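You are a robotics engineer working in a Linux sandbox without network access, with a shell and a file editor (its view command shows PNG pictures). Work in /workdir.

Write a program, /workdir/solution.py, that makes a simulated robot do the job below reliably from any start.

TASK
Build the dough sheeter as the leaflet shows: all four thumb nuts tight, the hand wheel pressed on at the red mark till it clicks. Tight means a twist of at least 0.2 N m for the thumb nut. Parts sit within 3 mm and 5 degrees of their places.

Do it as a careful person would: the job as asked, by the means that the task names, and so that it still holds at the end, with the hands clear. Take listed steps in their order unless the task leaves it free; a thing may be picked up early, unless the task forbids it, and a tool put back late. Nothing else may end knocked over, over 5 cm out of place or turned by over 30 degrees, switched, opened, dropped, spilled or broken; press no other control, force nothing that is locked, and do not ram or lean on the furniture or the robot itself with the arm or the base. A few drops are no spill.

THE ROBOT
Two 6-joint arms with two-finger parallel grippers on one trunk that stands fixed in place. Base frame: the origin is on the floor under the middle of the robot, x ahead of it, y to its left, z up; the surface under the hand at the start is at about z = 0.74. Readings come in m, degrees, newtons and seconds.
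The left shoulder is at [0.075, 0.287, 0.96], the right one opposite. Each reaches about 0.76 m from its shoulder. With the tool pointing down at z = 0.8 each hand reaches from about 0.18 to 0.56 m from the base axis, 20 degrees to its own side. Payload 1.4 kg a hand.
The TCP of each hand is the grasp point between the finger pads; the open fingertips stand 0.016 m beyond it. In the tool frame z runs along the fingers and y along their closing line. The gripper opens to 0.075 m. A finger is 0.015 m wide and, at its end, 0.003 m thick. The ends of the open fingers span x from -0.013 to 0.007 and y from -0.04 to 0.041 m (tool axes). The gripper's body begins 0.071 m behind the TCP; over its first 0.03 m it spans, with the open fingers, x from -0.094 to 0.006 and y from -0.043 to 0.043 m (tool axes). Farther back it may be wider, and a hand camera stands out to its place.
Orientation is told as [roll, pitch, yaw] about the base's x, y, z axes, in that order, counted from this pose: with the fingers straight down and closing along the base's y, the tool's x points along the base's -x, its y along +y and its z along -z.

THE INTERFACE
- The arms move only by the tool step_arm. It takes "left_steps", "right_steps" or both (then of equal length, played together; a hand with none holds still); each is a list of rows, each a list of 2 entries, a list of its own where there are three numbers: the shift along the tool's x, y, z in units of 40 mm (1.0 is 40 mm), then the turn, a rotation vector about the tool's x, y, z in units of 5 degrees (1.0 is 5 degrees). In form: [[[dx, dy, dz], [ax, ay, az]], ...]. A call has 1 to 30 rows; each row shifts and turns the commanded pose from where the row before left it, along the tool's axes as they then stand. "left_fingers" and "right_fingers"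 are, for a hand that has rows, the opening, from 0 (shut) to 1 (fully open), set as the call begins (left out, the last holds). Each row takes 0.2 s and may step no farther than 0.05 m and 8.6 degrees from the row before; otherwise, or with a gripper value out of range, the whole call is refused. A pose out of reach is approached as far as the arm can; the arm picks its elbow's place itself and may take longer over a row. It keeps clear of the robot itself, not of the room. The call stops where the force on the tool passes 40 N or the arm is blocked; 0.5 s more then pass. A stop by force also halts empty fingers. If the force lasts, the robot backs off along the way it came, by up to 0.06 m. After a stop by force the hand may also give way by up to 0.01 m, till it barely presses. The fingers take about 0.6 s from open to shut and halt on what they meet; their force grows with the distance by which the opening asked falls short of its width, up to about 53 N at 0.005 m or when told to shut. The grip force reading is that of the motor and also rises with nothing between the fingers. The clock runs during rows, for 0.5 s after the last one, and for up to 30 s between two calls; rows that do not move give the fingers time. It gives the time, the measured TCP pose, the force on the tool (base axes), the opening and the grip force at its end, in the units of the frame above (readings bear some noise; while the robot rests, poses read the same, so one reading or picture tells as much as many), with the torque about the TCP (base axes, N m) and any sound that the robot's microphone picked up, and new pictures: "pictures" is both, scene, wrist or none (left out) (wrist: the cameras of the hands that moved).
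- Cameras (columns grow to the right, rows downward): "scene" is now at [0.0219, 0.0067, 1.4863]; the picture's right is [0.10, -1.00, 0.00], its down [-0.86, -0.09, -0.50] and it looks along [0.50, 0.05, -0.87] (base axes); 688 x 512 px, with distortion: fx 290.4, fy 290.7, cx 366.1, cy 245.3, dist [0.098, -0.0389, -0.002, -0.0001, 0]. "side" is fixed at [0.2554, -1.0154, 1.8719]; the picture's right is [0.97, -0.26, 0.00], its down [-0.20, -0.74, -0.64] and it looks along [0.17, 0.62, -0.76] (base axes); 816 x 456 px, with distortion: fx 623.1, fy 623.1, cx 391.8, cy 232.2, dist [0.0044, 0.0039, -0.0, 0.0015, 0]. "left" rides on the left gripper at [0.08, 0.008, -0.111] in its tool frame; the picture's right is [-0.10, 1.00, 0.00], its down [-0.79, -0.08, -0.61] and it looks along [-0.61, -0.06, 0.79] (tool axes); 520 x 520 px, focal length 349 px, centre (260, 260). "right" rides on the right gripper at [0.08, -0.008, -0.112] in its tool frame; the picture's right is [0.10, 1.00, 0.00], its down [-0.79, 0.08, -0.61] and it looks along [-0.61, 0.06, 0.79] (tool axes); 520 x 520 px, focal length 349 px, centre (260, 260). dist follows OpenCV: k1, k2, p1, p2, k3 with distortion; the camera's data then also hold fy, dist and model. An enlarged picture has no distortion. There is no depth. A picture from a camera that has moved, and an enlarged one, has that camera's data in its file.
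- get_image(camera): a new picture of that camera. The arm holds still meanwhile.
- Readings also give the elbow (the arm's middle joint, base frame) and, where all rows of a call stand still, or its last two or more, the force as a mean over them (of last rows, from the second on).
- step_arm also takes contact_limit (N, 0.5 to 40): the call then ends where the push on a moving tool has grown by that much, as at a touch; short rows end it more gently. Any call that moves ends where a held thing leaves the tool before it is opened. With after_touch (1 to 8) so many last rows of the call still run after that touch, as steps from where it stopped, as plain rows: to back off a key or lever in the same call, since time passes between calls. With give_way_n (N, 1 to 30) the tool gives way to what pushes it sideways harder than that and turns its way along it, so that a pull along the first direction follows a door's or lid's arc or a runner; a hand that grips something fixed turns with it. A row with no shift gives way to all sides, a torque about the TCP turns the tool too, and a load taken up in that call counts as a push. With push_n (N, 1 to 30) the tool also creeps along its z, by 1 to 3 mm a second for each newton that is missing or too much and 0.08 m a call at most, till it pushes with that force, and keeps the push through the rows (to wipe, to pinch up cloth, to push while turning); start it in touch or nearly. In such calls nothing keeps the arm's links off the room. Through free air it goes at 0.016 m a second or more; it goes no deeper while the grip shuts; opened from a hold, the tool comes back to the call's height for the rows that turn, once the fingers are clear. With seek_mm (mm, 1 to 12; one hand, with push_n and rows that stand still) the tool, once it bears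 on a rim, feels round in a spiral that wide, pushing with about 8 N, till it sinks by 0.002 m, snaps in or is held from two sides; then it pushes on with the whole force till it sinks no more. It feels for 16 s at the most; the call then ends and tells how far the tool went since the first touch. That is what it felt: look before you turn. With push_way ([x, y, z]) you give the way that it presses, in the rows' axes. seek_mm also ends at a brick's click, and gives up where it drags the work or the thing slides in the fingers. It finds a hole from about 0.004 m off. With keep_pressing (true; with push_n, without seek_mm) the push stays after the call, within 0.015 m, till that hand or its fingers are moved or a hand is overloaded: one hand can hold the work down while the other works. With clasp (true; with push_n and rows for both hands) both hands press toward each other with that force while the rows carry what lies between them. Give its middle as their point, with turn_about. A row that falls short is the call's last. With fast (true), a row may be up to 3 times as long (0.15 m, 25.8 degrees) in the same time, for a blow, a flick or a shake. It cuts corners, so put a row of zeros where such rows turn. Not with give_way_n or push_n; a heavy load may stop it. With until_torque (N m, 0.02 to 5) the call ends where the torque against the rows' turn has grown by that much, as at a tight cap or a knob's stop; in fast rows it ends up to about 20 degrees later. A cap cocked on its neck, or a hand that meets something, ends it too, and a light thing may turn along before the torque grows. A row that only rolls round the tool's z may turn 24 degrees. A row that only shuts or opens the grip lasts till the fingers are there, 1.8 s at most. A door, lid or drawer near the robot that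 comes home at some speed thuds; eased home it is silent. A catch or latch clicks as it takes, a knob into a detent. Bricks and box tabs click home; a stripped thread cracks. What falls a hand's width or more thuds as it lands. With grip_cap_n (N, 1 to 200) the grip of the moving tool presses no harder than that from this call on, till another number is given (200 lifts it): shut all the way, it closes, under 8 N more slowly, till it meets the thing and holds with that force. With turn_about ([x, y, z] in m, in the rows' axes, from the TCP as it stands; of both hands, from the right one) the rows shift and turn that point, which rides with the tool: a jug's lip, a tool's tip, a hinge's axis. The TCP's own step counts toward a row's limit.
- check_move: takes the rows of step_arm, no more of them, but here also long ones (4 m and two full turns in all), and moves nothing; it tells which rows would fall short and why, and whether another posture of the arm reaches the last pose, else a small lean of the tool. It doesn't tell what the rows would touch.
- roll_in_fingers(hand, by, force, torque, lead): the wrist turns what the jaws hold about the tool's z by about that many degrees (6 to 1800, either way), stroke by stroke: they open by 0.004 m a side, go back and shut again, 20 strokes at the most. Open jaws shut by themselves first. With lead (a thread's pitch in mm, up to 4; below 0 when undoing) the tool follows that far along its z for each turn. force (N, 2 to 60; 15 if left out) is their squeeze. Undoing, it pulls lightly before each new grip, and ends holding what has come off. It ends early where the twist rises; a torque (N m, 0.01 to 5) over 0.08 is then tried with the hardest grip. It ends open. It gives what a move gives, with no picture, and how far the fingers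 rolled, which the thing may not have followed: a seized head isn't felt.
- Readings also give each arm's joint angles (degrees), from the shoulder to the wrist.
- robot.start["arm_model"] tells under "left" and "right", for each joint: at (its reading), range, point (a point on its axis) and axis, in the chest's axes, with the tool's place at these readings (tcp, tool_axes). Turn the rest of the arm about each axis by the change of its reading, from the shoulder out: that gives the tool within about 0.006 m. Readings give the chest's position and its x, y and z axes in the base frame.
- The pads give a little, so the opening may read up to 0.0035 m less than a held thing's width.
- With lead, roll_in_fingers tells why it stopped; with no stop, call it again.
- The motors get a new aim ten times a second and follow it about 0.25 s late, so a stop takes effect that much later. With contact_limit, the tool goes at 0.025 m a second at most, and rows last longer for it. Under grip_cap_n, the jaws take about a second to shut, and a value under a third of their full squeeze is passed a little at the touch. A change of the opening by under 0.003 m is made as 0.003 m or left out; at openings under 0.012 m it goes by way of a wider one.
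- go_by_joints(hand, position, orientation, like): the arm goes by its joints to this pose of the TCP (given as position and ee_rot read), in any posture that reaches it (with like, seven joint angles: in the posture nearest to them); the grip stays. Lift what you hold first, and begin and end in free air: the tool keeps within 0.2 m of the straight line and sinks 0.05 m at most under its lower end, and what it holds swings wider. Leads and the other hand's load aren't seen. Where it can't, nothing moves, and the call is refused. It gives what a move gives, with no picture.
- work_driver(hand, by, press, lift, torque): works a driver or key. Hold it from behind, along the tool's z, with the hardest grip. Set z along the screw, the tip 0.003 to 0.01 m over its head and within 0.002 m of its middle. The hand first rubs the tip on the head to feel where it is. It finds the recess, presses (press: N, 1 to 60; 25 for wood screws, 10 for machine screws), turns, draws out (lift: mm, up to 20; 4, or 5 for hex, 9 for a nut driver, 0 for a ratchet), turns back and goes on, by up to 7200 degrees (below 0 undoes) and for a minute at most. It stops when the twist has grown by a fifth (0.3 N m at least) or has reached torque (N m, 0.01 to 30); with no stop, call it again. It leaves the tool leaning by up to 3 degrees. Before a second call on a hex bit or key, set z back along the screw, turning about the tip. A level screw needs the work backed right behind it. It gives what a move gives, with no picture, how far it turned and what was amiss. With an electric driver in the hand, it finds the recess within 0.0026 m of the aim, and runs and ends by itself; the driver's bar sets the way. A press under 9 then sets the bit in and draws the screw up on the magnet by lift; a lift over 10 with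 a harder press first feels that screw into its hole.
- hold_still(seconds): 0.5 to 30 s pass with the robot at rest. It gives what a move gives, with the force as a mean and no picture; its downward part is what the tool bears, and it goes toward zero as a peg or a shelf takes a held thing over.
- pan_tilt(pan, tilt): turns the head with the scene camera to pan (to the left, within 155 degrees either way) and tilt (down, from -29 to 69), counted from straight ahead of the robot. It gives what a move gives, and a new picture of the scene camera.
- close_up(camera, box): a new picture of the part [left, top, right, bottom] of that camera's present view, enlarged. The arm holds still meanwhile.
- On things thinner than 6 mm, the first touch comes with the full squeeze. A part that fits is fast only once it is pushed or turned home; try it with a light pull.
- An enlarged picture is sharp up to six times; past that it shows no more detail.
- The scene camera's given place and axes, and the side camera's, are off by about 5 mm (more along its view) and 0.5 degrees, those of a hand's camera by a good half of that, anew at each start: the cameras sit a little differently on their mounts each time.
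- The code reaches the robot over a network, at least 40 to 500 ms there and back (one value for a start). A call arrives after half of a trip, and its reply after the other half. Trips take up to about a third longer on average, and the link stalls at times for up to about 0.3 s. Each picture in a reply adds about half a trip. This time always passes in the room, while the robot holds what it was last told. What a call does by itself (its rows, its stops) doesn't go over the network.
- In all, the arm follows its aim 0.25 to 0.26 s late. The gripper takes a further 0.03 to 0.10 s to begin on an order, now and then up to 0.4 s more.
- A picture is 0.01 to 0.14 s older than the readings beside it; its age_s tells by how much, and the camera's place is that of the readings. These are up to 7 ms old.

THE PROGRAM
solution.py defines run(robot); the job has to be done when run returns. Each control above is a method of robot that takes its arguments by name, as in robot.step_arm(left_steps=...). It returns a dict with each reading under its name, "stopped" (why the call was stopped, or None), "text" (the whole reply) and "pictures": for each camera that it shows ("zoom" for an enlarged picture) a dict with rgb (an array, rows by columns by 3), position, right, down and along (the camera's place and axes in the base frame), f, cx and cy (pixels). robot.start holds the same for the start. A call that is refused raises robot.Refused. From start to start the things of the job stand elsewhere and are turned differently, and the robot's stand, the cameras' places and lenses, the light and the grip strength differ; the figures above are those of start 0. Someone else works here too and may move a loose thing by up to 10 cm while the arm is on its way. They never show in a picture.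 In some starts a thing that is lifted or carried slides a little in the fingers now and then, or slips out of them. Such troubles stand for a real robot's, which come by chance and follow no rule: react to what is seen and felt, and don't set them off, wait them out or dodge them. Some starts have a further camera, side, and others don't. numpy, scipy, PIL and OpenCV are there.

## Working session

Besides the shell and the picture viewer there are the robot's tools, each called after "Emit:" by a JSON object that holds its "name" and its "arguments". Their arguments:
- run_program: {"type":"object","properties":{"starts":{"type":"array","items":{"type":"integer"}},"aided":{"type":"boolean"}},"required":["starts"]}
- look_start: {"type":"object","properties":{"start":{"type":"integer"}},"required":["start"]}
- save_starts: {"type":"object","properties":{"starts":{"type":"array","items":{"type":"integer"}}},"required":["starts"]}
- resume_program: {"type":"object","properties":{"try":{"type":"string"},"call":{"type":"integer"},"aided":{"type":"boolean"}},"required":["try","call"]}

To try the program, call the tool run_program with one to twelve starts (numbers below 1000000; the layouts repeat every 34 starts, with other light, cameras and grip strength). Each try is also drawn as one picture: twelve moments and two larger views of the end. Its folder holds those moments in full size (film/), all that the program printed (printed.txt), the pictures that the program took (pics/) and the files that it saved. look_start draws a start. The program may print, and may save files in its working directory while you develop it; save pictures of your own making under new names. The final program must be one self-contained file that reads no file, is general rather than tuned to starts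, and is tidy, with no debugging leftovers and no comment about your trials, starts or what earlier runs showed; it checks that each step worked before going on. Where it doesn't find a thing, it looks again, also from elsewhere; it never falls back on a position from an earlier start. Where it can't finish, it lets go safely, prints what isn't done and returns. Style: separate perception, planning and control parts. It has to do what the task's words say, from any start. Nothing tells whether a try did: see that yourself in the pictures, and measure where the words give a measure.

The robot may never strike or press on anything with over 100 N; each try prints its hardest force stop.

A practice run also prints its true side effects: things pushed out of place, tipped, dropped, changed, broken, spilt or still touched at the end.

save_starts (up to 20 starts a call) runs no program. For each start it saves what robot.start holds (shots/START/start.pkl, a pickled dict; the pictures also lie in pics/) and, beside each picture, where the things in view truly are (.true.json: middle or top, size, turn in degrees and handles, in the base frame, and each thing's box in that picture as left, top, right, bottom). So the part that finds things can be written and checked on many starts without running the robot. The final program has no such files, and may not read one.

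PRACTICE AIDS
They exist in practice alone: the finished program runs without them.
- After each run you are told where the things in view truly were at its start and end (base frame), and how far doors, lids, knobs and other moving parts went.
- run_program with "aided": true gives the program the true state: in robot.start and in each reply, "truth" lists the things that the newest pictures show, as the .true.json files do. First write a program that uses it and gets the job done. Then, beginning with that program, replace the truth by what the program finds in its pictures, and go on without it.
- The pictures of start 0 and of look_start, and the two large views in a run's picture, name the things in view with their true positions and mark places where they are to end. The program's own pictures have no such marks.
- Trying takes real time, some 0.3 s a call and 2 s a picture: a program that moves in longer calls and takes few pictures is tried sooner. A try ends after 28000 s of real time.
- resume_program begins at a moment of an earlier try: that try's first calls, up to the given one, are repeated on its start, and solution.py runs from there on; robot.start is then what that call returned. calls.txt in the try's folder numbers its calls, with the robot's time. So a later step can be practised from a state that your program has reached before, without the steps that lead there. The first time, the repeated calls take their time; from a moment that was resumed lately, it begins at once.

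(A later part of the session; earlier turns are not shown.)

```bash
cd /workdir; cat src/f_track.py src/h_control.py
```

```text
# ======================================================================================
# Perception: keeping track of the hands and the parts
# ======================================================================================

class ArmModel:
    """Where a tool truly is for given readings: a Kalman filter over the arm's errors, fed by the hand camera.

    The errors are: joint offsets (6), joint play (6), shift (3) and tilt (2) of the arm's root, twist of the tool (6).
    """

    PLAY = np.array([0.002, 0.002, 0.002, 0.003, 0.003, 0.005])
    SIZES = np.r_[[0.022] * 6, PLAY, 0.012, 0.012, 0.006, [0.013] * 2, [0.0005] * 3, [0.003] * 3]

    def __init__(self, hand):
        self.hand = hand
        self.errors, self.covariance = np.zeros(len(self.SIZES)), np.diag(self.SIZES ** 2)

    @property
    def offsets(self):
        return self.errors[:6] + self.errors[6:12]

    @property
    def root(self):
        at = frame(arm_root(self.hand))
        return at @ twist_pose(np.r_[self.errors[12:17], 0]) @ inverse(at)

    def chain(self, q):
        chain, root = arm_chain(self.hand, q + self.offsets), self.root
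        return Chain(root @ chain.tool @ twist_pose(self.errors[17:]), carry(root, chain.pivots), chain.axes @ root[:3, :3].T)

    def true_pose(self, q, read):
        return self.chain(q).tool @ inverse(arm_chain(self.hand, q).tool) @ read

    def joints_for(self, poses):
        """Joint readings for true tool poses, and the room that is left there: 0 at a limit, 1 or more at ease."""
        q, stretch = arm_joints(self.hand, inverse(self.root) @ poses @ inverse(twist_pose(self.errors[17:])))
        q = q - self.offsets
        return q, np.minimum(np.minimum(q - JOINT_LOW, JOINT_HIGH - q).min(-1) / (15 * DEG), (stretch - MM) / (25 * MM))

    def slopes(self, q, point):
        """How a frame at point that rides with the tool moves with each of the errors."""
        def turning(axes, about):
            return np.hstack([np.cross(axes, point - about), axes])

        chain = self.chain(q)
        joints, tool = turning(chain.axes, chain.pivots), chain.tool[:3, :3].T
        return np.vstack([joints, joints, np.eye(6)[:3], turning(np.eye(3)[:2], chain.pivots[0]),
                          np.hstack([tool, 0 * tool]), turning(tool, chain.tool[:3, 3])]).T

    def doubt(self, q, point):
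        slopes = self.slopes(q, point)
        return slopes @ self.covariance @ slopes.T + np.diag(np.r_[[0.2 * MM] * 3, [0.04 * DEG] * 3] ** 2)

    def travel(self, angles):
        """The play of a joint is forgotten as that joint moves."""
        keep = np.ones(len(self.SIZES))
        keep[6:12] = np.exp(-np.abs(angles) / (25 * DEG) - 0.01)
        self.errors *= keep
        self.covariance = self.covariance * np.outer(keep, keep) + np.diag((1 - keep ** 2) * self.SIZES ** 2)

    def loosen(self, by):
        """Admits that the arm may be bent by that many times its usual play."""
        self.covariance[6:12, 6:12] += np.diag((by * self.PLAY) ** 2)

    def learn(self, q, expected, seen, covariance):
        before = self.doubt(q, expected[:3, 3])
        gain = self.covariance @ self.slopes(q, expected[:3, 3]).T @ np.linalg.inv(before)
        self.errors += gain @ twist_between(expected, seen)
        self.covariance -= gain @ (before - covariance) @ gain.T


class Part:
    def __init__(self, kind, pose):
        self.kind, self.shape, self.pose = kind, SHAPES[kind], pose
        self.state = 'loose'  # or 'held', 'mounted', 'lost'

    @property
    def body(self):
        return self.shape, self.pose

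    @property
    def at(self):
        return self.pose[:3, 3]


class World:
    """All that stands on the table, as last seen."""

    def __init__(self, outline):
        self.outline, self.parts = outline, []

    def add(self, kind, pose):
        self.parts.append(Part(kind, pose))
        return self.parts[-1]

    def of_kind(self, kind, state=None):
        return [part for part in self.parts if part.kind == kind and state in (None, part.state)]

    @property
    def base(self):
        return self.of_kind('base')[0]

    def standing(self, but=None):
        return [part for part in self.parts if part.state in ('loose', 'mounted') and part is not but]

    def move_base(self, pose):
        motion = pose @ inverse(self.base.pose)
        for part in self.parts:
            if part.state == 'mounted':
                part.pose = motion @ part.pose


SLACK = {'loose': (0.7 * MM, 0.7 * MM, 0.1 * MM, 0, 0, 0.5 * DEG), 'mounted': (0.3 * MM, 0.3 * MM, 0.2 * MM, 0, 0, 0.2 * DEG)}
FOCUS_SLACK = (4 * MM, 4 * MM, 0.2 * MM, 0, 0, 4 * DEG)
SMALL_SLIP = (MM, 0.4 * MM, MM, 0.5 * DEG, 1 * DEG, 0.5 * DEG)
FRESH_SLIP = (2 * MM, MM, 2 * MM, 3 * DEG, 4 * DEG, 3 * DEG)
WIDE_SLIP = (6 * MM, MM, 6 * MM, 2 * DEG, 15 * DEG, 2 * DEG)


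def place_camera(view, parts, others, doubt, focus=None):
    """Corrects a view's pose, known within doubt, by the parts that it shows, and the pose of the part in focus.

    Afterwards view.shares tells how well each of these parts is borne out. Gives the fit, or None where there is none.
    """
    pivot = frame(view.pose[:3, 3])
    counts = np.bincount(view.visible_edges([p.body for p in parts], others, 1500)[2], minlength=len(parts))
    parts = [part for part, count in zip(parts, counts) if count >= 10]
    if not parts:
        return None
    bodies = [part.body for part in parts]
    slack = [FOCUS_SLACK if part is focus else np.zeros(6) if part.kind == 'base' else SLACK[part.state] for part in parts]

    def attempt(start, spreads, widen):
        fit = fit_edges([view], bodies, others, pivot, doubt * widen, slack, start, spreads)
        hits, counts = view.agreement([(shape, fit.motion @ at) for (shape, _), at in zip(bodies, fit.poses)], others)
        return hits.sum() / (counts.sum() + 10), fit, hits / (counts + 2), counts

    blur = np.sqrt(np.trace(doubt[3:, 3:]))
    results = [attempt(None, (4, 2, 1.3), 1)]
    if results[0][0] < 0.7 or blur > 0.9 * DEG:
        results.append(attempt(None, (12, 8, 5, 3, 1.5), 2))
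    if blur > 0.9 * DEG or max(result[0] for result in results) < 0.45:
        twists = twist_grid(*[None] * 3, *[(np.clip(3.5 * blur, 3 * DEG, 9 * DEG), 0.9 * DEG)] * 3)
        results += [attempt(start, (8, 8, 5, 3, 1.5), 2) for start in search_twist(view, bodies, others, pivot, twists, 4)]
    share, fit, shares, counts = max(results, key=lambda result: result[0] + 0.03 * (result is results[0]))
    view.shares.update({part: s for part, s, count in zip(parts, shares, counts) if count >= 15})
    if share < 0.45:
        return None
    view.pose = inverse(fit.motion) @ view.pose
    if view.shares.get(focus, 0) > FOUND_SHARE:
        focus.pose = fit.poses[parts.index(focus)]
    return fit


class HeadEye:
    """The head camera, whose error on its mount is learnt from the first survey."""

    DOUBT = np.diag(np.r_[[MM] * 3, [0.12 * DEG] * 3] ** 2)

    def __init__(self):
        self.whole, self.error = None, np.eye(4)

    def box(self, point, half):
        """The part of the present picture around a point, as wide as the angle half to either side."""
        half = max(half * self.whole.f, self.whole.size[0] / 12) * self.whole.size / self.whole.size[0]
        middle = np.clip(self.whole.project(point), half, self.whole.size - half)
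        return [int(v) for v in np.r_[middle - half, middle + half]]

    def view(self, picture, chains=()):
        """An enlarged picture, blind where the arms are."""
        view = View(picture)
        view.pose = self.whole.given @ self.error @ inverse(self.whole.given) @ view.given
        mask = np.zeros(view.blind.shape, np.uint8)
        for hand, chain, opening in chains:
            points = hand_points(hand, int(opening / MM))
            x, y, z = points.T
            groups = [(z > -0.058) & (y > 0), (z > -0.058) & (y < 0), (z < -0.056) & (x < 0.01), (z < -0.09) & (x > 0.06)]
            lumps = [carry(chain.tool, points[group]) for group in groups]
            lumps += [np.vstack([a + 0.05 * BALL, b + 0.05 * BALL]) for a, b in zip(chain.pivots[1:4], chain.pivots[2:5])]
            for lump in lumps:
                cv2.fillConvexPoly(mask, cv2.convexHull(np.clip(view.project(lump), -1e4, 1e4).astype(np.int32)), 1)
        view.blind = mask > 0
        return view

    def correct(self, motion):
        self.error = inverse(self.whole.given) @ inverse(motion) @ self.whole.given @ self.error


class HandEye:
    """A hand camera: from its pictures come its own true place, that of the part in the hand and those of the others."""

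    def __init__(self, hand, model, start):
        self.hand, self.model = hand, model
        self.told = inverse(read_pose(hand, start)) @ View(start['pictures'][hand]).given
        self.mount = self.told

    def view(self, reading):
        view = View(reading['pictures'][self.hand])
        view.joints, view.opening = read_joints(self.hand, reading), reading[self.hand + '_gripper_width']
        view.pose = self.model.true_pose(view.joints, view.given @ inverse(self.told)) @ self.mount
        return view

    def calibrate(self, readings):
        """Finds how the camera sits on its mount from the outlines of the open fingers."""
        views = [self.view(reading) for reading in readings]
        for view in views:
            view.pose = self.told
        fingers = [(finger_outlines(views[0].opening), np.eye(4))]
        starts = search_twist(views[0], fingers, (), self.told, twist_grid(*[(5 * MM, MM)] * 2, (9 * MM, 1.5 * MM), *[None] * 3), 2)
        fits = [fit_edges(views, fingers, (), self.told, (0.002, 0.002, 0.004, 0.004, 0.004, 0.004), start=start) for start in starts]
        best = max(fits, key=lambda fit: sum(view.share([(fingers[0][0], fit.motion)]) for view in views))
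        self.mount = inverse(best.motion) @ self.told

    def hide_hand(self, view):
        def pixels(points):
            return np.rint(view.pixels(carry(inverse(self.mount), points))).astype(np.int32)

        mask = np.zeros(view.blind.shape, np.uint8)
        edge = pixels(SLIDE_EDGE)
        shapes = [pixels(finger) for finger in both_fingers(FINGER_OUTER[::-1] + FINGER_INNER + FINGER_ROOT, view.opening)]
        for shape in shapes + [np.vstack([edge, edge[::-1] + (0, 400)]).astype(np.int32)]:
            cv2.fillPoly(mask, [shape], 1)
        view.blind = cv2.dilate(mask, np.ones((7, 7))) > 0

    def locate(self, view, parts, others, focus=None):
        """Finds the camera's place among the parts, and with it the place of the part in focus; tells if that worked."""
        expected = view.pose
        placing = place_camera(view, parts, others, self.model.doubt(view.joints, expected[:3, 3]), focus)
        if placing:
            self.model.learn(view.joints, expected, view.pose, placing.covariance)
        return placing is not None

    def weigh_grip(self, views, part, grip, others, sigma):
        """The pose of a held part in the tool's frame, starting from grip, and how well the pictures bear it out."""
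        tool = views[0].pose @ inverse(self.mount)
        bodies, pivot = [(part.shape, tool @ grip)], tool @ frame((0, 0, 6 * MM))

        def attempt(start, sizes):
            pose = fit_edges(views, bodies, others, pivot, sizes, start=start, spreads=(4, 2, 1.3)).motion @ tool @ grip
            hits, counts = np.sum([view.agreement([(part.shape, pose)], others) for view in views], 0).ravel()
            return hits / (counts + 5), inverse(tool) @ pose

        results = [attempt(None, sigma)]
        if results[0][0] < 0.68:
            twists = twist_grid((9 * MM, 1.5 * MM), None, (9 * MM, 1.5 * MM), None, (21 * DEG, 1.5 * DEG), None)
            for start in search_twist(views[0], bodies, others, pivot, twists, 2):
                share, found = attempt(start, WIDE_SLIP)
                results.append((share - 0.06, found))
        return max(results, key=lambda result: result[0])


# ======================================================================================
# Control: moving an arm to true poses
# ======================================================================================

class Setback(Exception):
    """A step did not go as planned."""


class Link:
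    """The robot's controls, with its latest readings."""

    def __init__(self, robot):
        self.robot, self.reading = robot, robot.start

    def call(self, control, **arguments):
        try:
            reply = getattr(self.robot, control)(**arguments)
        except self.robot.Refused as refusal:
            raise Setback(f'{control} was refused: {refusal}')
        if 'left_position' in reply:
            self.reading = reply
        return reply


def rows_through(poses):
    steps = [inverse(a) @ b for a, b in zip(poses, poses[1:])]
    return [[(step[:3, 3] / 0.04).tolist(), (vector_of(step[:3, :3]) / (5 * DEG)).tolist()] for step in steps]


STILL = [[0.0, 0.0, 0.0], [0.0, 0.0, 0.0]]


class Arm:
    def __init__(self, link, hand):
        self.link, self.hand = link, hand
        self.model = ArmModel(hand)
        self.eye = HandEye(hand, self.model, link.reading)
        self.part, self.grip, self.calibrated = None, None, False

    def reads(self, name):
        return self.link.reading[f'{self.hand}_{name}']

    @property
    def joints(self):
        return read_joints(self.hand, self.link.reading)

    @property
    def pose(self):
        return self.model.true_pose(self.joints, read_pose(self.hand, self.link.reading))

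    @property
    def opening(self):
        return self.reads('gripper_width')

    def step(self, rows, opening=None, **options):
        """Plays the rows; tells why they were stopped, if they were."""
        if opening is not None:
            options[self.hand + '_fingers'] = float(np.clip(opening / FULL_OPENING, 0, 1))
        for k in range(0, len(rows), 30):
            before = self.joints
            stopped = self.link.call('step_arm', **{self.hand + '_steps': rows[k:k + 30]}, **options)['stopped']
            self.model.travel(self.joints - before)
            if stopped:
                return stopped
        return None

    def follow(self, q, pace, **options):
        """Goes along finely spaced joint angles, starting and stopping gently; pace is the share of the top speed."""
        poses = arm_chain(self.hand, q).tool
        lengths = np.r_[0, np.cumsum([max(shift / 0.04, turn / (7 * DEG), 1e-6) for shift, turn in map(gap_between, poses, poses[1:])])]
        count = int(np.ceil(lengths[-1] / pace))
        if count > 1:
            count += 2
        speeds = np.minimum(np.minimum(np.arange(count), np.arange(count)[::-1]) + 1, 3)
        marks = np.cumsum(speeds) / speeds.sum() * lengths[-1]
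        q = np.column_stack([np.interp(marks, lengths, column) for column in q.T])
        return self.step(rows_through([read_pose(self.hand, self.link.reading), *arm_chain(self.hand, q).tool]), **options)

    def swing(self, waypoints, pace=0.9, **options):
        return self.follow(joint_path(waypoints, 2 * DEG), pace, **options)

    def glide(self, pose, pace=0.3, **options):
        """Takes the tool straight to a true pose."""
        start = self.pose
        twist = twist_between(start, pose)
        q, room = self.model.joints_for(np.array([nudged(start, k * twist) for k in np.linspace(0, 1, 9)]))
        if room[-1] < -0.1:
            raise Setback('a pose is out of reach')
        return self.follow(q, pace, **options)

    def settle(self, pose, within=0.5 * MM, tries=4):
        """Glides to a pose and works off what the soft joints leave over."""
        for _ in range(tries):
            shift, turn = gap_between(self.pose, pose)
            if shift < within and turn < within / 0.1:
                return True
            if self.glide(pose):
                raise Setback('the hand met something')
        return False

    def set_opening(self, opening, **options):
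        return self.step([STILL], opening, **options)
```

```bash
cd /workdir; cat src/g_plan.py
```

```text
# ======================================================================================
# Planning: free space, grasps, and the way of a part to its seat
# ======================================================================================

class Terrain:
    """Height maps of what stands on the table, one for each of several margins."""

    CELL = 2 * MM
    CORNER, CELLS = np.array([-0.1, -0.9]), np.array([560, 930])
    MARGINS = np.array([0, 2, 4, 6, 10, 16]) * MM
    MARGIN_COSTS = np.array([4, 1.6, 0.7, 0.3, 0.1, 0])

    def __init__(self, parts):
        top = np.zeros(self.CELLS.prod(), np.float32)
        for part in parts:
            points = carry(part.pose, part.shape.skin)
            np.maximum.at(top, self.cells(points), points[:, 2].astype(np.float32))
        top, maps = top.reshape(self.CELLS), []
        for k in range(int(round(self.MARGINS[-1] / self.CELL)) + 1):
            if np.isclose(self.MARGINS, k * self.CELL).any():
                maps.append(top.ravel() + np.float32(k * self.CELL))
            top = cv2.dilate(top, cv2.getStructuringElement(cv2.MORPH_CROSS if k % 2 else cv2.MORPH_RECT, (3, 3)))
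        self.maps = np.array(maps)

    def cells(self, points):
        cell = np.clip(((points[..., :2] - self.CORNER) / self.CELL).astype(np.int32), 0, self.CELLS - 1)
        return cell[..., 0] * self.CELLS[1] + cell[..., 1]

    def lifts(self, points):
        """How far each set of points has to rise to keep each of the margins."""
        cells, heights = self.cells(points), points[..., 2].astype(np.float32)
        return np.stack([(top[cells] - heights).max(-1) for top in self.maps], -1)

    def hand_lifts(self, model, q, opening, load=None):
        """The same for an arm at sets of joint angles; only its fingers and its load may come near the table."""
        chain, hand = model.chain(q), hand_points(model.hand, int(round(opening / MM)))
        local = hand if load is None else np.vstack([hand, load])
        points = local @ chain.tool[:, :3, :3].transpose(0, 2, 1) + chain.tool[:, None, :3, 3]
        elbow, knuckle, centre = (chain.pivots[:, k] for k in (2, 3, 4))
        links = np.stack([centre, knuckle, (2 * knuckle + elbow) / 3, (knuckle + 2 * elbow) / 3], 1)
        links = (links[:, :, None] + 0.045 * BALL).reshape(len(q), -1, 3)
        lowest = np.minimum(points[:, :len(hand)][:, hand[:, 2] < -0.04, 2].min(1), links[..., 2].min(1))
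        return np.maximum(self.lifts(np.concatenate([points, links], 1)), TABLE_Z + 2 * MM + self.MARGINS - lowest[:, None])


def sparse_skin(shape):
    """A few hundred points spread over a shape."""
    return shape.skin[np.unique(np.rint(shape.skin / (7 * MM)), axis=0, return_index=True)[1]]


def joint_path(waypoints, step):
    pieces = [np.linspace(a, b, max(1, int(np.ceil(np.abs(b - a).max() / step))), endpoint=False)
              for a, b in zip(waypoints, waypoints[1:])]
    return np.vstack(pieces + [waypoints[-1]])


def plan_route(model, terrain, start, end, opening, load=None):
    """Joint waypoints from start to end; the arm swings up about its shoulder as far as it takes to stay clear."""
    def raised(q, angle):
        return np.clip(q + angle * DEG * np.array([0, -1, 0, 1, 0, 0]), JOINT_LOW + 3 * DEG, JOINT_HIGH - 3 * DEG) if angle else q

    def margins(q):
        level = (terrain.hand_lifts(model, q, opening, load) <= 0).sum(1)
        return np.r_[-MM, Terrain.MARGINS][level]

    ends = np.array([start, end])
    at_ends, places = margins(ends), model.chain(ends).tool[:, :3, 3]
    best = np.inf, None
    for a, b in sorted(itertools.product((0, 3, 6, 10, 15, 22, 32), repeat=2), key=lambda pair: sum(pair) + max(pair)):
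        waypoints = [start, raised(start, a), raised(end, b), end]
        q = joint_path(waypoints, 1.5 * DEG)
        tool = model.chain(q).tool
        away = np.linalg.norm(tool[:, None, :3, 3] - places, axis=2)
        wanted = np.minimum((at_ends + np.maximum(away - 0.015, 0) * 0.15).min(1), 10 * MM)
        short = (wanted - 1.9 * MM - margins(q)).max()
        if load is not None:
            heights = (load @ tool[:, 2, :3].T + tool[:, 2, 3]).min(0) - TABLE_Z
            short = max(short, (np.minimum(min(heights[0], heights[-1]) - MM, 12 * MM) - heights).max())
        if short <= 0:
            return waypoints
        best = min(best, (short, waypoints), key=lambda result: result[0])
    return best[1]


# A grasp: the tool's pose in the part's frame, the width between the pads, a cost, and whether it is firm enough to mount by.
Grasp = collections.namedtuple('Grasp', 'pose width cost firm')
PAD = np.array([(x, 0, z) for z in range(-20, 17) for x in range(int(np.interp(z, (-20, 1, 16), (-34, -17, -4))), 9)]) * MM


def pinch(x, y, low, high, yaw, tilt):
    """The tool's pose with its lowest point at height low, and the middle of the pads' part below high over x, y (mm)."""
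    rot = tool_turned(yaw * DEG, tilt * DEG)
    pad = PAD @ rot.T
    lowest = pad[:, 2].min()
    middle = pad[pad[:, 2] - lowest <= (high - low) * MM].mean(0)
    return frame((x * MM - middle[0], y * MM - middle[1], low * MM - lowest), rot)


@functools.lru_cache(None)
def grasps_of(kind):
    found = []

    def add(places, low, high, width, yaws=(0, 180), tilts=(-20, -10, 0, 10, 18, 25, 31, 36, 41), firm=True, lean=0):
        for (x, y, cost), yaw, tilt in itertools.product(places, yaws, tilts):
            pose = frame(rot=rot_x(lean * DEG)) @ pinch(x, y, low, high, yaw, tilt)
            found.append(Grasp(pose, width * MM, cost + 0.4 * (tilt / 30) ** 2 + 0.6 * (lean / 30) ** 2, firm))

    if kind == 'block':
        add([(-16, 0, 0), (16, 0, 0), (-27, 0, 0.8), (27, 0, 0.8)], 20, 36, 24)
    elif kind in ('spacer', 'clamp'):
        add([(0, 0, 0), (-13, 0, 0.6), (13, 0, 0.6)], *((1.3, 8) if kind == 'spacer' else (3.5, 16)), 24)
    elif kind == 'board':
        add([(0, 0, 0), (-12, 0, 0.4), (12, 0, 0.4)], 1.3, 8, 58)
        for end in (-81, 81):
            add([(end, 0, 1), (end, -14, 1.5), (end, 14, 1.5)], 9.3, 18, 7.8, (-90, 90), firm=False)
    elif kind == 'guard':
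        add([(0, 0, 0), (-15, 0, 0.6), (15, 0, 0.6)], 8, 27, 15.8)
    elif kind in ('plain', 'drive'):
        for lean in (-20, -10, 0, 10, 20):
            add([(0, 0, 0), (-12, 0, 0.6), (12, 0, 0.6)], -9, 5, 40, tilts=(-15, 0, 12, 22, 30), lean=lean)
    elif kind == 'nut':
        add([(0, 0, 0)], 3, 14, 26.4, (0,))
    elif kind == 'wheel':
        add([(0, 0, 0)], 12.5, 25, 27, range(0, 360, 15), (-30, -20, -10, 0, 10, 20, 30, 38))
    return found


def spins(axis, angles):
    return [frame(rot=turns_about(axis, a * DEG)) for a in angles]


# A seat: the poses on the base that a part may end in, the way (base axes) to where it waits before it goes in,
# and how far above the seat it may be let go, to slide down the studs.
Seat = collections.namedtuple('Seat', 'name kind poses entry drop')


def seat(name, kind, at, yaw, alike, entry, drop=0):
    pose = frame(np.array(at) * MM, rot_z(yaw * DEG))
    return Seat(name, kind, np.array([pose @ other for other in alike]), np.array(entry) * MM, drop * MM)


def leaflet_steps():
    """The seats in the leaflet's order; the red mark lies on the base's -y side."""
    either = spins(2, (0, 180))
    rolled = spins(0, range(-40, 41, 10))

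    def on_studs(name, kind, height, drop):
        return [seat(f'{name} {where}', kind, (0, side * STUD_Y, height), 0, either, (0, 0, STUD_TOP + 9 - height), drop)
                for side, where in ((1, 'away from the red mark'), (-1, 'at the red mark'))]

    upright = [frame(rot=rot_x(90 * DEG)) @ spin for spin in spins(2, range(-90, 270, 15))]
    return [*on_studs('lower bearing block', 'block', 12, 40),
            seat('plain roller', 'plain', (0, 0, 40), -90, [a @ b for a in either for b in rolled], (0, 0, 106)),
            *[seat(f'{where} dough board', 'board', (side * POST_X, 0, POST_TOP), 90, either, (0, 0, 24), 1)
              for side, where in ((1, 'far'), (-1, 'near'))],
            *on_studs('gap spacer', 'spacer', 48, 32), *on_studs('upper bearing block', 'block', 56, 8),
            seat('drive roller', 'drive', (0, 0, 84), -90, rolled, (0, 0, 62)),
            *on_studs('clamp bar', 'clamp', 92, 14),
            seat('roller guard', 'guard', (0, 0, 108), 90, either, (0, 0, 30)),
            *[seat(f'thumb nut {k + 1}', 'nut', (a * STUD_X, b * STUD_Y, 112), 0, spins(2, range(0, 360, 15)), (0, 0, 26))
              for k, (a, b) in enumerate(((1, 1), (-1, -1), (1, -1), (-1, 1)))],
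            seat('hand wheel', 'wheel', (0, -130, 84), 0, upright, (0, -32, 0))]


# One leg of a part's way: a hand takes it by a grasp and brings it to goal, its seat or else a spot on the table.
Leg = collections.namedtuple('Leg', 'cost hand grasp lying goal drop final')
LIFT = 35 * MM
ROOM = 0.12
FINGER_GAP, RELEASE_GAP = 14 * MM, 7 * MM


class Planner:
    """Chooses hands and grasps for bringing one part to its seat, straight or by way of a free spot on the table."""

    def __init__(self, world, models, part):
        self.world, self.models, self.part = world, models, part
        self.terrain = Terrain(world.standing(but=part))
        self.grasps = grasps_of(part.kind)
        self.poses = np.array([grasp.pose for grasp in self.grasps])
        self.widths = np.array([grasp.width for grasp in self.grasps])
        self.costs = np.array([grasp.cost for grasp in self.grasps])

    def reach_costs(self, hand, poses, *shifts):
        room = np.minimum.reduce([self.models[hand].joints_for(poses + frame(shift) - np.eye(4))[1] for shift in ((0, 0, 0),) + shifts])
        return np.where(room > ROOM, 2 * np.maximum(1 - room, 0) ** 3, np.inf)

    def crowd_costs(self, hand, poses, openings, drop=0.0):
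        """What it costs to have the hand so near to other things, and how far above the poses it had best stop."""
        costs, drops = np.full(len(poses), np.inf), np.zeros(len(poses))
        q = self.models[hand].joints_for(poses)[0]
        openings = np.minimum(openings, FULL_OPENING)
        for opening in np.unique(openings):
            for rows in np.array_split(np.flatnonzero(openings == opening), len(poses) // 200 + 1):
                if len(rows):
                    lifts = np.maximum(self.terrain.hand_lifts(self.models[hand], q[rows], opening), 0)
                    each = np.where(lifts <= drop, Terrain.MARGIN_COSTS + lifts / 0.02, np.inf)
                    costs[rows], drops[rows] = each.min(1), lifts[np.arange(len(rows)), each.argmin(1)]
        return costs, drops

    def picks(self, hand):
        """For each grasp, the cost of taking the part where it lies, and the part's pose that this goes by."""
        alike = self.part.pose @ np.array(spins(2, range(0, 360, 15) if self.part.kind == 'nut' else [0]))
        poses = alike[:, None] @ self.poses
        costs = self.reach_costs(hand, poses, LIFT * UP)
        k, g = np.nonzero(np.isfinite(costs))
        costs[k, g] += self.crowd_costs(hand, poses[k, g], self.widths[g] + FINGER_GAP)[0]
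        return costs.min(0) + self.costs, alike[costs.argmin(0)]

    def mounts(self, hand, seat):
        """For each grasp, the cost of mounting the part by it, the pose that it gets, and the height to let it go at."""
        goals = self.world.base.pose @ seat.poses
        poses = goals[:, None] @ self.poses
        costs, drops = self.reach_costs(hand, poses, self.world.base.pose[:3, :3] @ seat.entry), np.zeros(poses.shape[:2])
        costs[:, [not grasp.firm for grasp in self.grasps]] = np.inf
        k, g = np.nonzero(np.isfinite(costs))
        crowd, drops[k, g] = self.crowd_costs(hand, poses[k, g], self.widths[g] + RELEASE_GAP, seat.drop)
        costs[k, g] += crowd
        best = costs.argmin(0)
        return costs.min(0), goals[best], drops[best, np.arange(len(best))]

    def free_spots(self):
        """Poses on the table at which the part would lie well clear of other things and of the table's edge."""
        places = [(x, y) for x in np.arange(0.2, 0.66, 0.02) for y in np.arange(-0.5, 0.72, 0.02)
                  if cv2.pointPolygonTest(self.world.outline, (x, y), True) > 0.025 + np.abs(self.part.shape.high[:2]).min()]
        spots = np.array([flat(x, y, yaw) for x, y in places for yaw in np.arange(0, 360, 22.5) * DEG])
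        skin = sparse_skin(self.part.shape)
        skin = skin[skin[:, 2] < skin[:, 2].min() + 4 * MM]
        points = skin @ spots[:, :3, :3].transpose(0, 2, 1) + spots[:, None, :3, 3]
        clear = (self.terrain.maps[-2][self.terrain.cells(points)] < TABLE_Z).all(1)
        edge = np.array([cv2.pointPolygonTest(self.world.outline, tuple(map(float, spot[:2, 3] + way * spot[:2, 0])), True)
                         for spot in spots[clear] for way in (self.part.shape.low[0], self.part.shape.high[0])])
        return spots[clear][edge.reshape(-1, 2).min(1) > 0.015]

    def spot_costs(self, spots, usable, count=10):
        """Rough costs of each spot with the best few grasps of each hand, as (hand, grasp number, costs over the spots)."""
        return [(hand, g, self.reach_costs(hand, spots @ self.poses[g], LIFT * UP) + costs[g])
                for hand, costs in usable.items() for g in np.argsort(costs)[:count] if np.isfinite(costs[g])]

    def refine(self, spots, options):
        """The best of the options at each spot, now with regard to the things around it."""
        costs = np.array([option[2] for option in options])
        for row, (hand, g, _) in zip(costs, options):
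            rows = np.flatnonzero(np.isfinite(row))
            row[rows] += self.crowd_costs(hand, spots[rows] @ self.poses[g], np.full(len(rows), self.widths[g] + FINGER_GAP))[0]
        return costs.min(0), costs.argmin(0)

    def by_way_of_table(self, picks, mounts):
        spots = self.free_spots()
        first = self.spot_costs(spots, {hand: pick[0] for hand, pick in picks.items()})
        second = self.spot_costs(spots, {hand: mount[0] + self.costs for hand, mount in mounts.items()})
        if not first or not second:
            return None
        rough = np.min([o[2] for o in first], 0) + np.min([o[2] for o in second], 0)
        way = 1.5 * np.linalg.norm(spots[:, :2, 3] - self.part.at[:2], axis=1)
        tight = np.array([(top[self.terrain.cells(spots[:, :3, 3])] > TABLE_Z) for top in self.terrain.maps]).mean(0)
        order = np.argsort(rough + way + tight)[:np.isfinite(rough).sum()]
        rows = np.r_[order[:40], thinned(order[40:], 80)].astype(int)
        if not len(rows):
            return None
        (there, choice), (onward, _) = (self.refine(spots[rows], [(h, g, c[rows]) for h, g, c in side]) for side in (first, second))
        best = np.argmin(there + onward + way[rows])
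        hand, g, _ = first[choice[best]]
        return Leg(there[best] + onward[best] + way[rows][best] + 2, hand, self.grasps[g], picks[hand][1][g], spots[rows[best]], 0, False)

    def next_leg(self, seat):
        """The first leg of the best way to the seat, or None where no hand can take the part."""
        picks = {hand: self.picks(hand) for hand in SIDE}
        mounts = {hand: self.mounts(hand, seat) for hand in SIDE}
        legs = []
        for hand in SIDE:
            (take, lying), (put, goals, drops) = picks[hand], mounts[hand]
            g = np.argmin(take + put)
            legs.append(Leg(take[g] + put[g], hand, self.grasps[g], lying[g], goals[g], drops[g], True))
        least = min((mount[0] + self.costs).min() for mount in mounts.values()) + min(pick[0].min() for pick in picks.values())
        if min(leg.cost for leg in legs) > least + 2.5 and self.part.kind not in ('plain', 'drive'):
            legs.append(self.by_way_of_table(picks, mounts))
        return min((leg for leg in legs if leg and np.isfinite(leg.cost)), key=lambda leg: leg.cost, default=None)
```

```bash
cd /workdir; cat src/i_job.py; cat dev/harness.py dev/main_dev.py dev/core.py dev/ov.py dev/p1.py
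```

```text
# ======================================================================================
# The job
# ======================================================================================

HEAD_VIEWS = ((8, 56), (-4, 50), (20, 60))
GRIP_SHARE = 0.4
LONG_PARTS = ('plain', 'drive', 'board', 'guard')
SURVEY_SPOTS = list(itertools.product((0.35, 0.62), (0.58, 0.28, -0.04, -0.36)))


def parking_joints(hand):
    return np.array([87 * SIDE[hand], -7, 106, 80, 0, 0]) * DEG


class Workshop:
    """The arms and what is known of the table, with the moves that all steps have in common."""

    def __init__(self, robot):
        self.link = Link(robot)
        self.arms = {hand: Arm(self.link, hand) for hand in SIDE}
        self.models = {hand: arm.model for hand, arm in self.arms.items()}
        self.head, self.world = HeadEye(), World(None)

    def travel(self, arm, joints, opening=None):
        load = carry(arm.grip, sparse_skin(arm.part.shape)) if arm.part else None
        widest = max(arm.opening, opening or 0)
        route = plan_route(arm.model, Terrain(self.world.standing()), arm.joints, joints, widest, load)
        stopped = arm.swing(route, 0.6 if arm.part else 0.9, opening=opening)
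        if stopped:
            raise Setback(stopped)

    def park(self, arm):
        joints = parking_joints(arm.hand)
        if np.abs(arm.joints - joints).max() > 10 * DEG:
            self.travel(arm, joints)

    def survey_views(self, pan, tilt):
        for arm in self.arms.values():
            self.park(arm)
        self.head.whole = View(self.link.call('pan_tilt', pan=pan, tilt=tilt)['pictures']['scene'])
        return [self.head_view((x, y, TABLE_Z), 0.3) for x, y in SURVEY_SPOTS]

    def head_view(self, point, half):
        picture = self.link.call('close_up', camera='scene', box=self.head.box(point, half))['pictures']['zoom']
        return self.head.view(picture, [(hand, arm.model.chain(arm.joints), arm.opening) for hand, arm in self.arms.items()])

    def first_survey(self):
        views = self.survey_views(*HEAD_VIEWS[0])
        survey = Survey(views)
        self.world.outline = survey.outline
        leaflet = survey.find_leaflet()
        if leaflet is not None:
            self.world.add('leaflet', leaflet)
        for kind, count in KIT.items():
            for pose in survey.find(kind, count, [part.body for part in self.world.parts]):
                self.world.add(kind, pose)
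        parts = self.world.parts
        slack = [(0.01, 0.01, 0.01, 0.03, 0.03, 0.03) if part.kind == 'leaflet' else (0.01, 0.01, 0, 0, 0, 0.05) for part in parts]
        fit = fit_edges(views, [part.body for part in parts], (), views[0].pose, [0.005] * 3 + [0.009] * 3, slack, spreads=(3, 2, 1.3))
        for part, pose in zip(parts, fit.poses):
            part.pose = pose
        self.head.correct(fit.motion)

    def add_cradle(self):
        rollers = self.world.of_kind('plain') + self.world.of_kind('drive')
        if len(rollers) == 2:
            self.world.add('cradle', flat(*np.mean([roller.at[:2] for roller in rollers], 0), yaw_of(rollers[1].pose)))

    def picture(self, arm):
        reply = self.link.call('get_image', camera=arm.hand)
        return dict(self.link.reading, pictures=reply['pictures'])

    def look(self, arm, focus=None, reading=None, slip=SMALL_SLIP, twice=False):
        """Takes a picture with a hand's camera, and if asked with the head's too, and learns from it.

        The view that it gives tells how well each part was borne out.
        """
        view = arm.eye.view(reading or self.picture(arm))
        arm.eye.hide_hand(view)
        standing = self.world.standing()

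        def held():
            return [(arm.part.shape, view.pose @ inverse(arm.eye.mount) @ arm.grip)] if arm.part else []

        def weigh(views):
            near = [part.body for part in standing if part.kind == 'base' or part.state == 'mounted']
            view.shares[arm.part], grip = arm.eye.weigh_grip(views, arm.part, arm.grip, near, slip)
            if view.shares[arm.part] > GRIP_SHARE:
                arm.grip = grip

        if arm.part:
            weigh([view])
        view.located = arm.eye.locate(view, standing, held(), focus)
        if arm.part and twice:
            second = self.head_view(held()[0][1][:3, 3], 0.21)
            if place_camera(second, standing, held(), HeadEye.DOUBT):
                weigh([view, second])
            view.second = second
        return view

    def calibrate(self, arm):
        """Looks at the table from several postures, to learn the errors of the arm and of its camera's mount."""
        side, readings = SIDE[arm.hand], []
        for x, y, z, yaw, tilt in ((0.40, 0.30, 0.96, -10, 8), (0.44, 0.16, 0.96, -70, 15), (0.46, 0.36, 0.94, 55, 20)):
            pose = frame((x, side * y + 0.08 * (side < 0), z), tool_turned(side * yaw * DEG, tilt * DEG))
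            self.travel(arm, arm.model.joints_for(pose)[0], FULL_OPENING)
            readings.append(self.picture(arm))
        arm.eye.calibrate(readings)
        for reading in readings:
            arm.model.travel(np.ones(6))
            self.look(arm, reading=reading)
        arm.calibrated = True

    def use(self, hand):
        """The arm of that side, ready for work, with the other one out of its way."""
        for other in self.arms.values():
            if other.hand != hand:
                self.park(other)
        if not self.arms[hand].calibrated:
            self.calibrate(self.arms[hand])
        return self.arms[hand]

    def hover(self, arm, pose, heights, opening=None):
        """Brings the tool over a pose, at the first of the heights that the arm reaches with some room."""
        q, room = arm.model.joints_for(np.array([shifted(pose, height * UP) for height in heights]))
        self.travel(arm, q[np.argmax(np.minimum(room, 0.3))], opening)

    def lift(self, arm, heights=(0.05, 0.035, 0.025, 0.015), pace=0.3):
        poses = np.array([shifted(arm.pose, height * UP) for height in heights])
        stopped = arm.glide(poses[np.argmax(np.minimum(arm.model.joints_for(poses)[1], 0.1))], pace)
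        if stopped:
            raise Setback(stopped)

    def take(self, arm, part, leg):
        """Grips the part as planned and lifts it; gives False where it has to be planned anew."""
        planned, grasp = part.pose, inverse(part.pose) @ leg.lying @ leg.grasp.pose
        opening = min(leg.grasp.width + FINGER_GAP, FULL_OPENING)
        self.hover(arm, part.pose @ grasp, (0.07, 0.05, LIFT), opening)
        for height in (0.016, None):
            if self.look(arm, part).shares.get(part, 0) < FOUND_SHARE:
                raise Setback('not there')
            shift, turn = gap_between(planned, part.pose)
            if shift > 6 * MM or turn > 6 * DEG:
                return False
            if height:
                arm.glide(shifted(part.pose @ grasp, height * UP))
        arm.glide(part.pose @ grasp, 0.2)
        arm.settle(part.pose @ grasp, 0.7 * MM, 2)
        arm.set_opening(0)
        if not -4.5 * MM < arm.opening - leg.grasp.width < 2 * MM:
            raise Setback('the grip closed on something else')
        arm.part, arm.grip, part.state = part, inverse(arm.pose) @ part.pose, 'held'
        arm.grip[1, 3] = inverse(grasp)[1, 3]
        self.lift(arm)
        arm.model.loosen(1.5)
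        if self.look(arm, slip=FRESH_SLIP).shares[part] < GRIP_SHARE:
            raise Setback('not in the hand')
        return True

    def let_go(self, arm, pose, state, gap=RELEASE_GAP):
        part = arm.part
        arm.set_opening(arm.opening + gap + 1.5 * MM)
        arm.part, part.pose, part.state = None, pose, state
        arm.model.loosen(1.5)

    def align(self, arm, pose, within=0.6 * MM, tries=4):
        """Brings the held part to a pose, by sight."""
        for k in range(tries):
            view = self.look(arm, slip=FRESH_SLIP if k == 0 else SMALL_SLIP, twice=arm.part.kind in LONG_PARTS)
            if view.shares[arm.part] < GRIP_SHARE:
                raise Setback('not in the hand')
            shift, turn = gap_between(arm.pose @ arm.grip, pose)
            if shift < 1.3 * within and turn < within / 0.06:
                return
            arm.settle(pose @ inverse(arm.grip), within)

    def put_down(self, arm, spot):
        part = arm.part
        self.hover(arm, spot @ inverse(arm.grip), (LIFT, 0.025))
        self.look(arm)
        arm.glide(shifted(spot, 6 * MM * UP) @ inverse(arm.grip))
        self.look(arm)
        arm.glide(spot @ inverse(arm.grip), 0.1)
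        at = arm.pose @ arm.grip
        self.let_go(arm, flat(*at[:2, 3], yaw_of(at)), 'loose', FINGER_GAP)
        self.lift(arm)

    def lower_onto(self, arm, seat, leg):
        """Lowers the held part onto its studs or pins, or into its notches."""
        part, goal = arm.part, leg.goal
        meets = {'board': PIN_TOP - POST_TOP, 'plain': 28, 'drive': 28}.get(part.kind, STUD_TOP - seat.poses[0][2, 3] / MM) * MM

        def at_height(height):
            return shifted(goal, height * UP)

        def height():
            return (arm.pose @ arm.grip)[2, 3] - goal[2, 3]

        self.travel(arm, arm.model.joints_for(shifted(goal, seat.entry) @ inverse(arm.grip))[0])
        if seat.entry[2] > meets + 0.02:
            self.look(arm)
            arm.glide(at_height(meets + 8 * MM) @ inverse(arm.grip))
        self.align(arm, at_height(meets + 3 * MM))
        stops = [h for h in (meets - 9 * MM, meets - 45 * MM) if h > leg.drop + 4 * MM] + [leg.drop]
        for stop in stops:
            stopped = arm.glide(at_height(stop) @ inverse(arm.grip), 0.15, contact_limit=15)
            self.look(arm)
            if stopped or height() > stop + 3 * MM:
                raise Setback('stuck')
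        self.let_go(arm, goal, 'mounted')
        self.lift(arm)
        self.look(arm)

    def mount(self, seat):
        for _ in range(6):
            legs = [(Planner(self.world, self.models, part).next_leg(seat), part) for part in self.world.of_kind(seat.kind, 'loose')]
            leg, part = min(legs, key=lambda pair: pair[0].cost if pair[0] else np.inf)
            if leg is None:
                raise Setback('no way')
            arm = self.use(leg.hand)
            if not self.take(arm, part, leg):
                continue
            if not leg.final:
                self.put_down(arm, leg.goal)
                continue
            return self.lower_onto(arm, seat, leg)
import os
os.environ['OMP_NUM_THREADS']=os.environ['OPENBLAS_NUM_THREADS']='1'
from core import *
import core, traceback
cv2.setNumThreads(1)
LOG=open('log.txt','a',buffering=1); N=dict(calls=0,looks=0)
def log(*a): print(*a,file=LOG)
def f(v,k=1,n=1): return '['+' '.join('%.*f'%(n,x*k) for x in np.ravel(v))+']'
def tw(t): return f(t[:3],1e3)+f(t[3:],1/DEG)
_call=Link.call
def call(self,control,**a):
    try: r=_call(self,control,**a)
    except Setback as e: log('REFUSED',e); raise
    N['calls']+=1
    if control not in('get_image','close_up','pan_tilt'):
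        h=a.get('hand') or ('right' if 'right_steps' in a else 'left'); o={k:(round(v,3) if isinstance(v,float) else v) for k,v in a.items() if 'steps' not in k and v is not None}
        log('  #%d %.0fs %s %s n%d'%(N['calls'],r['time_s'],h[0],control[:4],len(a.get(h+'_steps',()))),f(r[h+'_position'],1e3),f(r[h+'_ee_rot']),'F',f(r[h+'_wrist_force'],1,0),'T',f(r[h+'_torque'],1,2),'w%.1f g%.0f'%(r[h+'_gripper_width']*1e3,r[h+'_grasp_force']),o or '',r['stopped'] or '',
            {k:v for k,v in r.items() if not k.startswith(('left','right','chest','head')) and k not in('stopped','text','time_s','pictures')} or '')
        open('texts.txt','a').write('#%d %s\n'%(N['calls'],r['text']))
    return r
Link.call=call
_glide=Arm.glide
def glide(self,pose,*a,**k):
    t0=twist_between(self.pose,pose); r=_glide(self,pose,*a,**k); log('     glide',tw(t0),'left',tw(twist_between(self.pose,pose))); return r
Arm.glide=glide
_look=Workshop.look
def look(self,arm,focus=None,*a,**k):
    p0=arm.pose; g0=arm.grip; f0=focus.pose if focus else None
    v=_look(self,arm,focus,*a,**k); N['looks']+=1
    s='  look%d %s ok%d tool%s'%(N['looks'],arm.hand[0],v.located,tw(twist_between(p0,arm.pose)))
    if arm.part: s+=' grip%.2f%s'%(v.shares[arm.part],tw(twist_between(g0,arm.grip)))
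    if focus: s+=' focus%.2f%s'%(v.shares.get(focus,-1),tw(twist_between(f0,focus.pose)))
    log(s,'low:',' '.join('%s%.2f'%(p.kind[:3],x) for p,x in v.shares.items() if x<0.5))
    B=[p.body for p in self.world.standing()]; H=[(arm.part.shape,v.pose@inverse(arm.eye.mount)@arm.grip)] if arm.part else []
    im=draw(v,B,H); im=draw(v,H,(),im=im,col=(255,0,255)) if H else im
    os.makedirs('ov',exist_ok=True); cv2.imwrite('ov/%03d.jpg'%N['looks'],im[...,::-1])
    if hasattr(v,'second'):
        u=v.second; im=draw(u,B,H); im=draw(u,H,B,im=im,col=(255,0,255)); im[cv2.resize(u.blind.astype(np.uint8),None,fx=2,fy=2)>0]//=2; cv2.imwrite('ov/h%03d.jpg'%N['looks'],im[...,::-1])
    return v
Workshop.look=look
def traced(name):
    fn=getattr(Workshop,name)
    def g(self,*a,**k):
        log(name.upper(),*[x.hand if isinstance(x,Arm) else x.kind+f(x.at,1e3,0) if isinstance(x,Part) else x.name if isinstance(x,Seat) else 'cost%.1f drop%.0f final%d grasp%s'%(x.cost,x.drop*1e3,x.final,f(x.grasp.pose[:3,3],1e3,0)+f(x.grasp.pose[:3,2],1,2)) if isinstance(x,Leg) else '' for x in a])
        try: return fn(self,*a,**k)
        except Setback as e: log('SETBACK in',name,e); raise
    setattr(Workshop,name,g)
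for n in ('take','put_down','lower_onto','mount','calibrate','drag','screw_on','press_on','recover','find_again','resurvey'):
    if hasattr(Workshop,n): traced(n)
def save(w,tag):
    st=dict(outline=w.world.outline,parts=[(p.kind,p.pose,p.state) for p in w.world.parts],N=dict(N),head=w.head,
        arms={h:(a.model.errors,a.model.covariance,a.eye.told,a.eye.mount,a.calibrated,w.world.parts.index(a.part) if a.part else None,a.grip) for h,a in w.arms.items()})
    st['head']=(w.head.whole.__dict__,w.head.error); pickle.dump(st,open('ck_%s.pkl'%tag,'wb')); log('CHECKPOINT',tag,'call',N['calls'])
def load(robot,path):
    st=pickle.load(open(path,'rb')); N.update(st['N'])
    s0=pickle.load(open('/workdir/shots/0/start.pkl','rb'))
    class R0: start=s0
    w=Workshop(R0); w.link.robot=robot
    w.link.reading=robot.start if 'left_position' in robot.start else None
    if w.link.reading is None: w.link.call('hold_still',seconds=0.5)
    w.world.outline=st['outline']; w.head.whole=View.__new__(View); w.head.whole.__dict__,w.head.error=st['head']
    for k,p,s in st['parts']: w.world.add(k,p).state=s
    for h,a in w.arms.items():
        a.model.errors,a.model.covariance,a.eye.told,a.eye.mount,a.calibrated,i,a.grip=st['arms'][h]; a.part=None if i is None else w.world.parts[i]
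    return w
def snap(w,name,at=None,half=0.16):
    whole=View(w.link.call('get_image',camera='scene')['pictures']['scene']); at=w.world.base.at+[0,0,.05] if at is None else at
    hf=half*whole.f/0.8*whole.size/whole.size[0]*1.3; m=whole.project(at)
    z=w.link.call('close_up',camera='scene',box=[int(v) for v in np.r_[m-hf,m+hf]])['pictures']['zoom']; cv2.imwrite(name+'.jpg',z['rgb'][...,::-1])
import sys
sys.path.insert(0,'/workdir/dev')
from harness import *
def run(robot):
    w=Workshop(robot)
    for a in w.arms.values():
        q=a.joints.copy(); q[1]-=12*DEG; q[3]=min(q[3]+12*DEG,85*DEG)
        a.swing([a.joints,q,parking_joints(a.hand)])
    w.first_survey(); w.add_cradle()
    pickle.dump((w.world.outline,[(p.kind,p.pose) for p in w.world.parts]),open('world.pkl','wb'))
    try:
        for i,st in enumerate(leaflet_steps()[:13]):
            save(w,i); w.mount(st)
        save(w,i+1)
    except Setback as e: print('setback',i,e)
    snap(w,'end')
import sys,os,pickle,time
sys.path[:0]=['/workdir/src','/workdir/dev']
import glob
exec(compile(''.join(open(f).read() for f in sorted(glob.glob('/workdir/src/*.py'))),'/workdir/dev/_all.py','exec'))
open('/workdir/dev/_all.py','w').write(''.join(open(f).read() for f in sorted(glob.glob('/workdir/src/*.py'))))
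from sheet import sheet
np.set_printoptions(precision=4,suppress=True,linewidth=170)
def draw(view,bodies,others=(),k=2,im=None,col=(0,255,0)):
    if im is None: im=cv2.resize(view.rgb,None,fx=k,fy=k,interpolation=cv2.INTER_CUBIC)
    p,t,_=view.visible_edges(bodies,others,most=5000)
    for u in view.project(p): cv2.circle(im,tuple(np.rint(((u+0.5)*k-0.5)*16).astype(int).tolist()),12,col,-1,cv2.LINE_AA,4)
    return im
import json
KIND={'sheeter base':'base','bearing block':'block','gap spacer':'spacer','clamp bar':'clamp','dough board':'board','plain roller':'plain','drive roller':'drive','roller guard':'guard','thumb nut':'nut','hand wheel':'wheel'}
def truth(s):
    th={}
    for f in glob.glob(f'/workdir/shots/{s}/pics/*.true.json'):
        for t in json.load(open(f))['things']: th[(t['name'],tuple(t['centre']))]=t
    out=[]
    for (n,c),t in sorted(th.items()):
        k=KIND[n]; a=(t['yaw']+(0 if k in('board','guard') else 90))*DEG
        p=flat(c[0],c[1],a,0.766 if k in('plain','drive') else 0.74)
        if k=='drive': p=p@frame((-0.0145,0,0))
        out.append((k,p))
    return out
import sys,cv2,glob
from sheet import sheet
d=sorted(glob.glob('/workdir/runs/'+sys.argv[1]+'*'))[-1]; a=sys.argv[2:]
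ims=[cv2.imread(f'{d}/ov/{int(k):03d}.jpg')[:800,120:920,::-1] if k.isdigit() else cv2.imread(f'{d}/{k}')[...,::-1] for k in a]
sheet(ims,a,min(len(a),3) if len(a)!=4 else 2,{1:800,2:700,4:560}.get(len(a),480))
from core import *
W=pickle.load(open('/tmp/worlds.pkl','rb'))
def world(s):
    w=World(np.array([(0.2,-0.6),(0.2,0.75),(0.95,0.75),(0.95,-0.6)],np.float32))
    f=sorted(glob.glob(f'/workdir/runs/*_start{s}/world.pkl'))
    if f: w.outline,L=pickle.load(open(f[-1],'rb'))
    else: L=W[s] if s in W else truth(s)
    for k,p in L:
        if k!='cradle': w.add(k,p)
    return w
if __name__=='__main__':
  for s in map(int,sys.argv[1:]):
    w=world(s); M={h:ArmModel(h) for h in SIDE}; out=[]; t0=time.time()
    for st in leaflet_steps():
        c=w.of_kind(st.kind,'loose')
        if not c: continue
        legs=[(Planner(w,M,p).next_leg(st),p) for p in c]
        leg,p=min(legs,key=lambda l:l[0].cost if l[0] else 99); o=st.kind[:3]+':'
        for k in range(3):
            if leg is None:
                P=Planner(w,M,p); o+='NONE(%.2f,%.2f,%s%s)'%(*p.at[:2],'' if any(np.isfinite(P.picks(h)[0]).any() for h in SIDE) else 'P','' if any(np.isfinite(P.mounts(h,st)[0]).any() for h in SIDE) else 'M'); p.pose=w.base.pose@st.poses[0]; break
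            p.pose=leg.goal; o+=leg.hand[0].upper()+('' if leg.grasp.firm else '*')
            if leg.final: o+='%.1f'%leg.cost+('v%d'%(leg.drop*1e3) if leg.drop else ''); break
            leg=Planner(w,M,p).next_leg(st)
        p.state='mounted'; out.append(o)
    print(s,w.base.at[:2].round(2),' '.join(out),'%.0fs'%(time.time()-t0))
```

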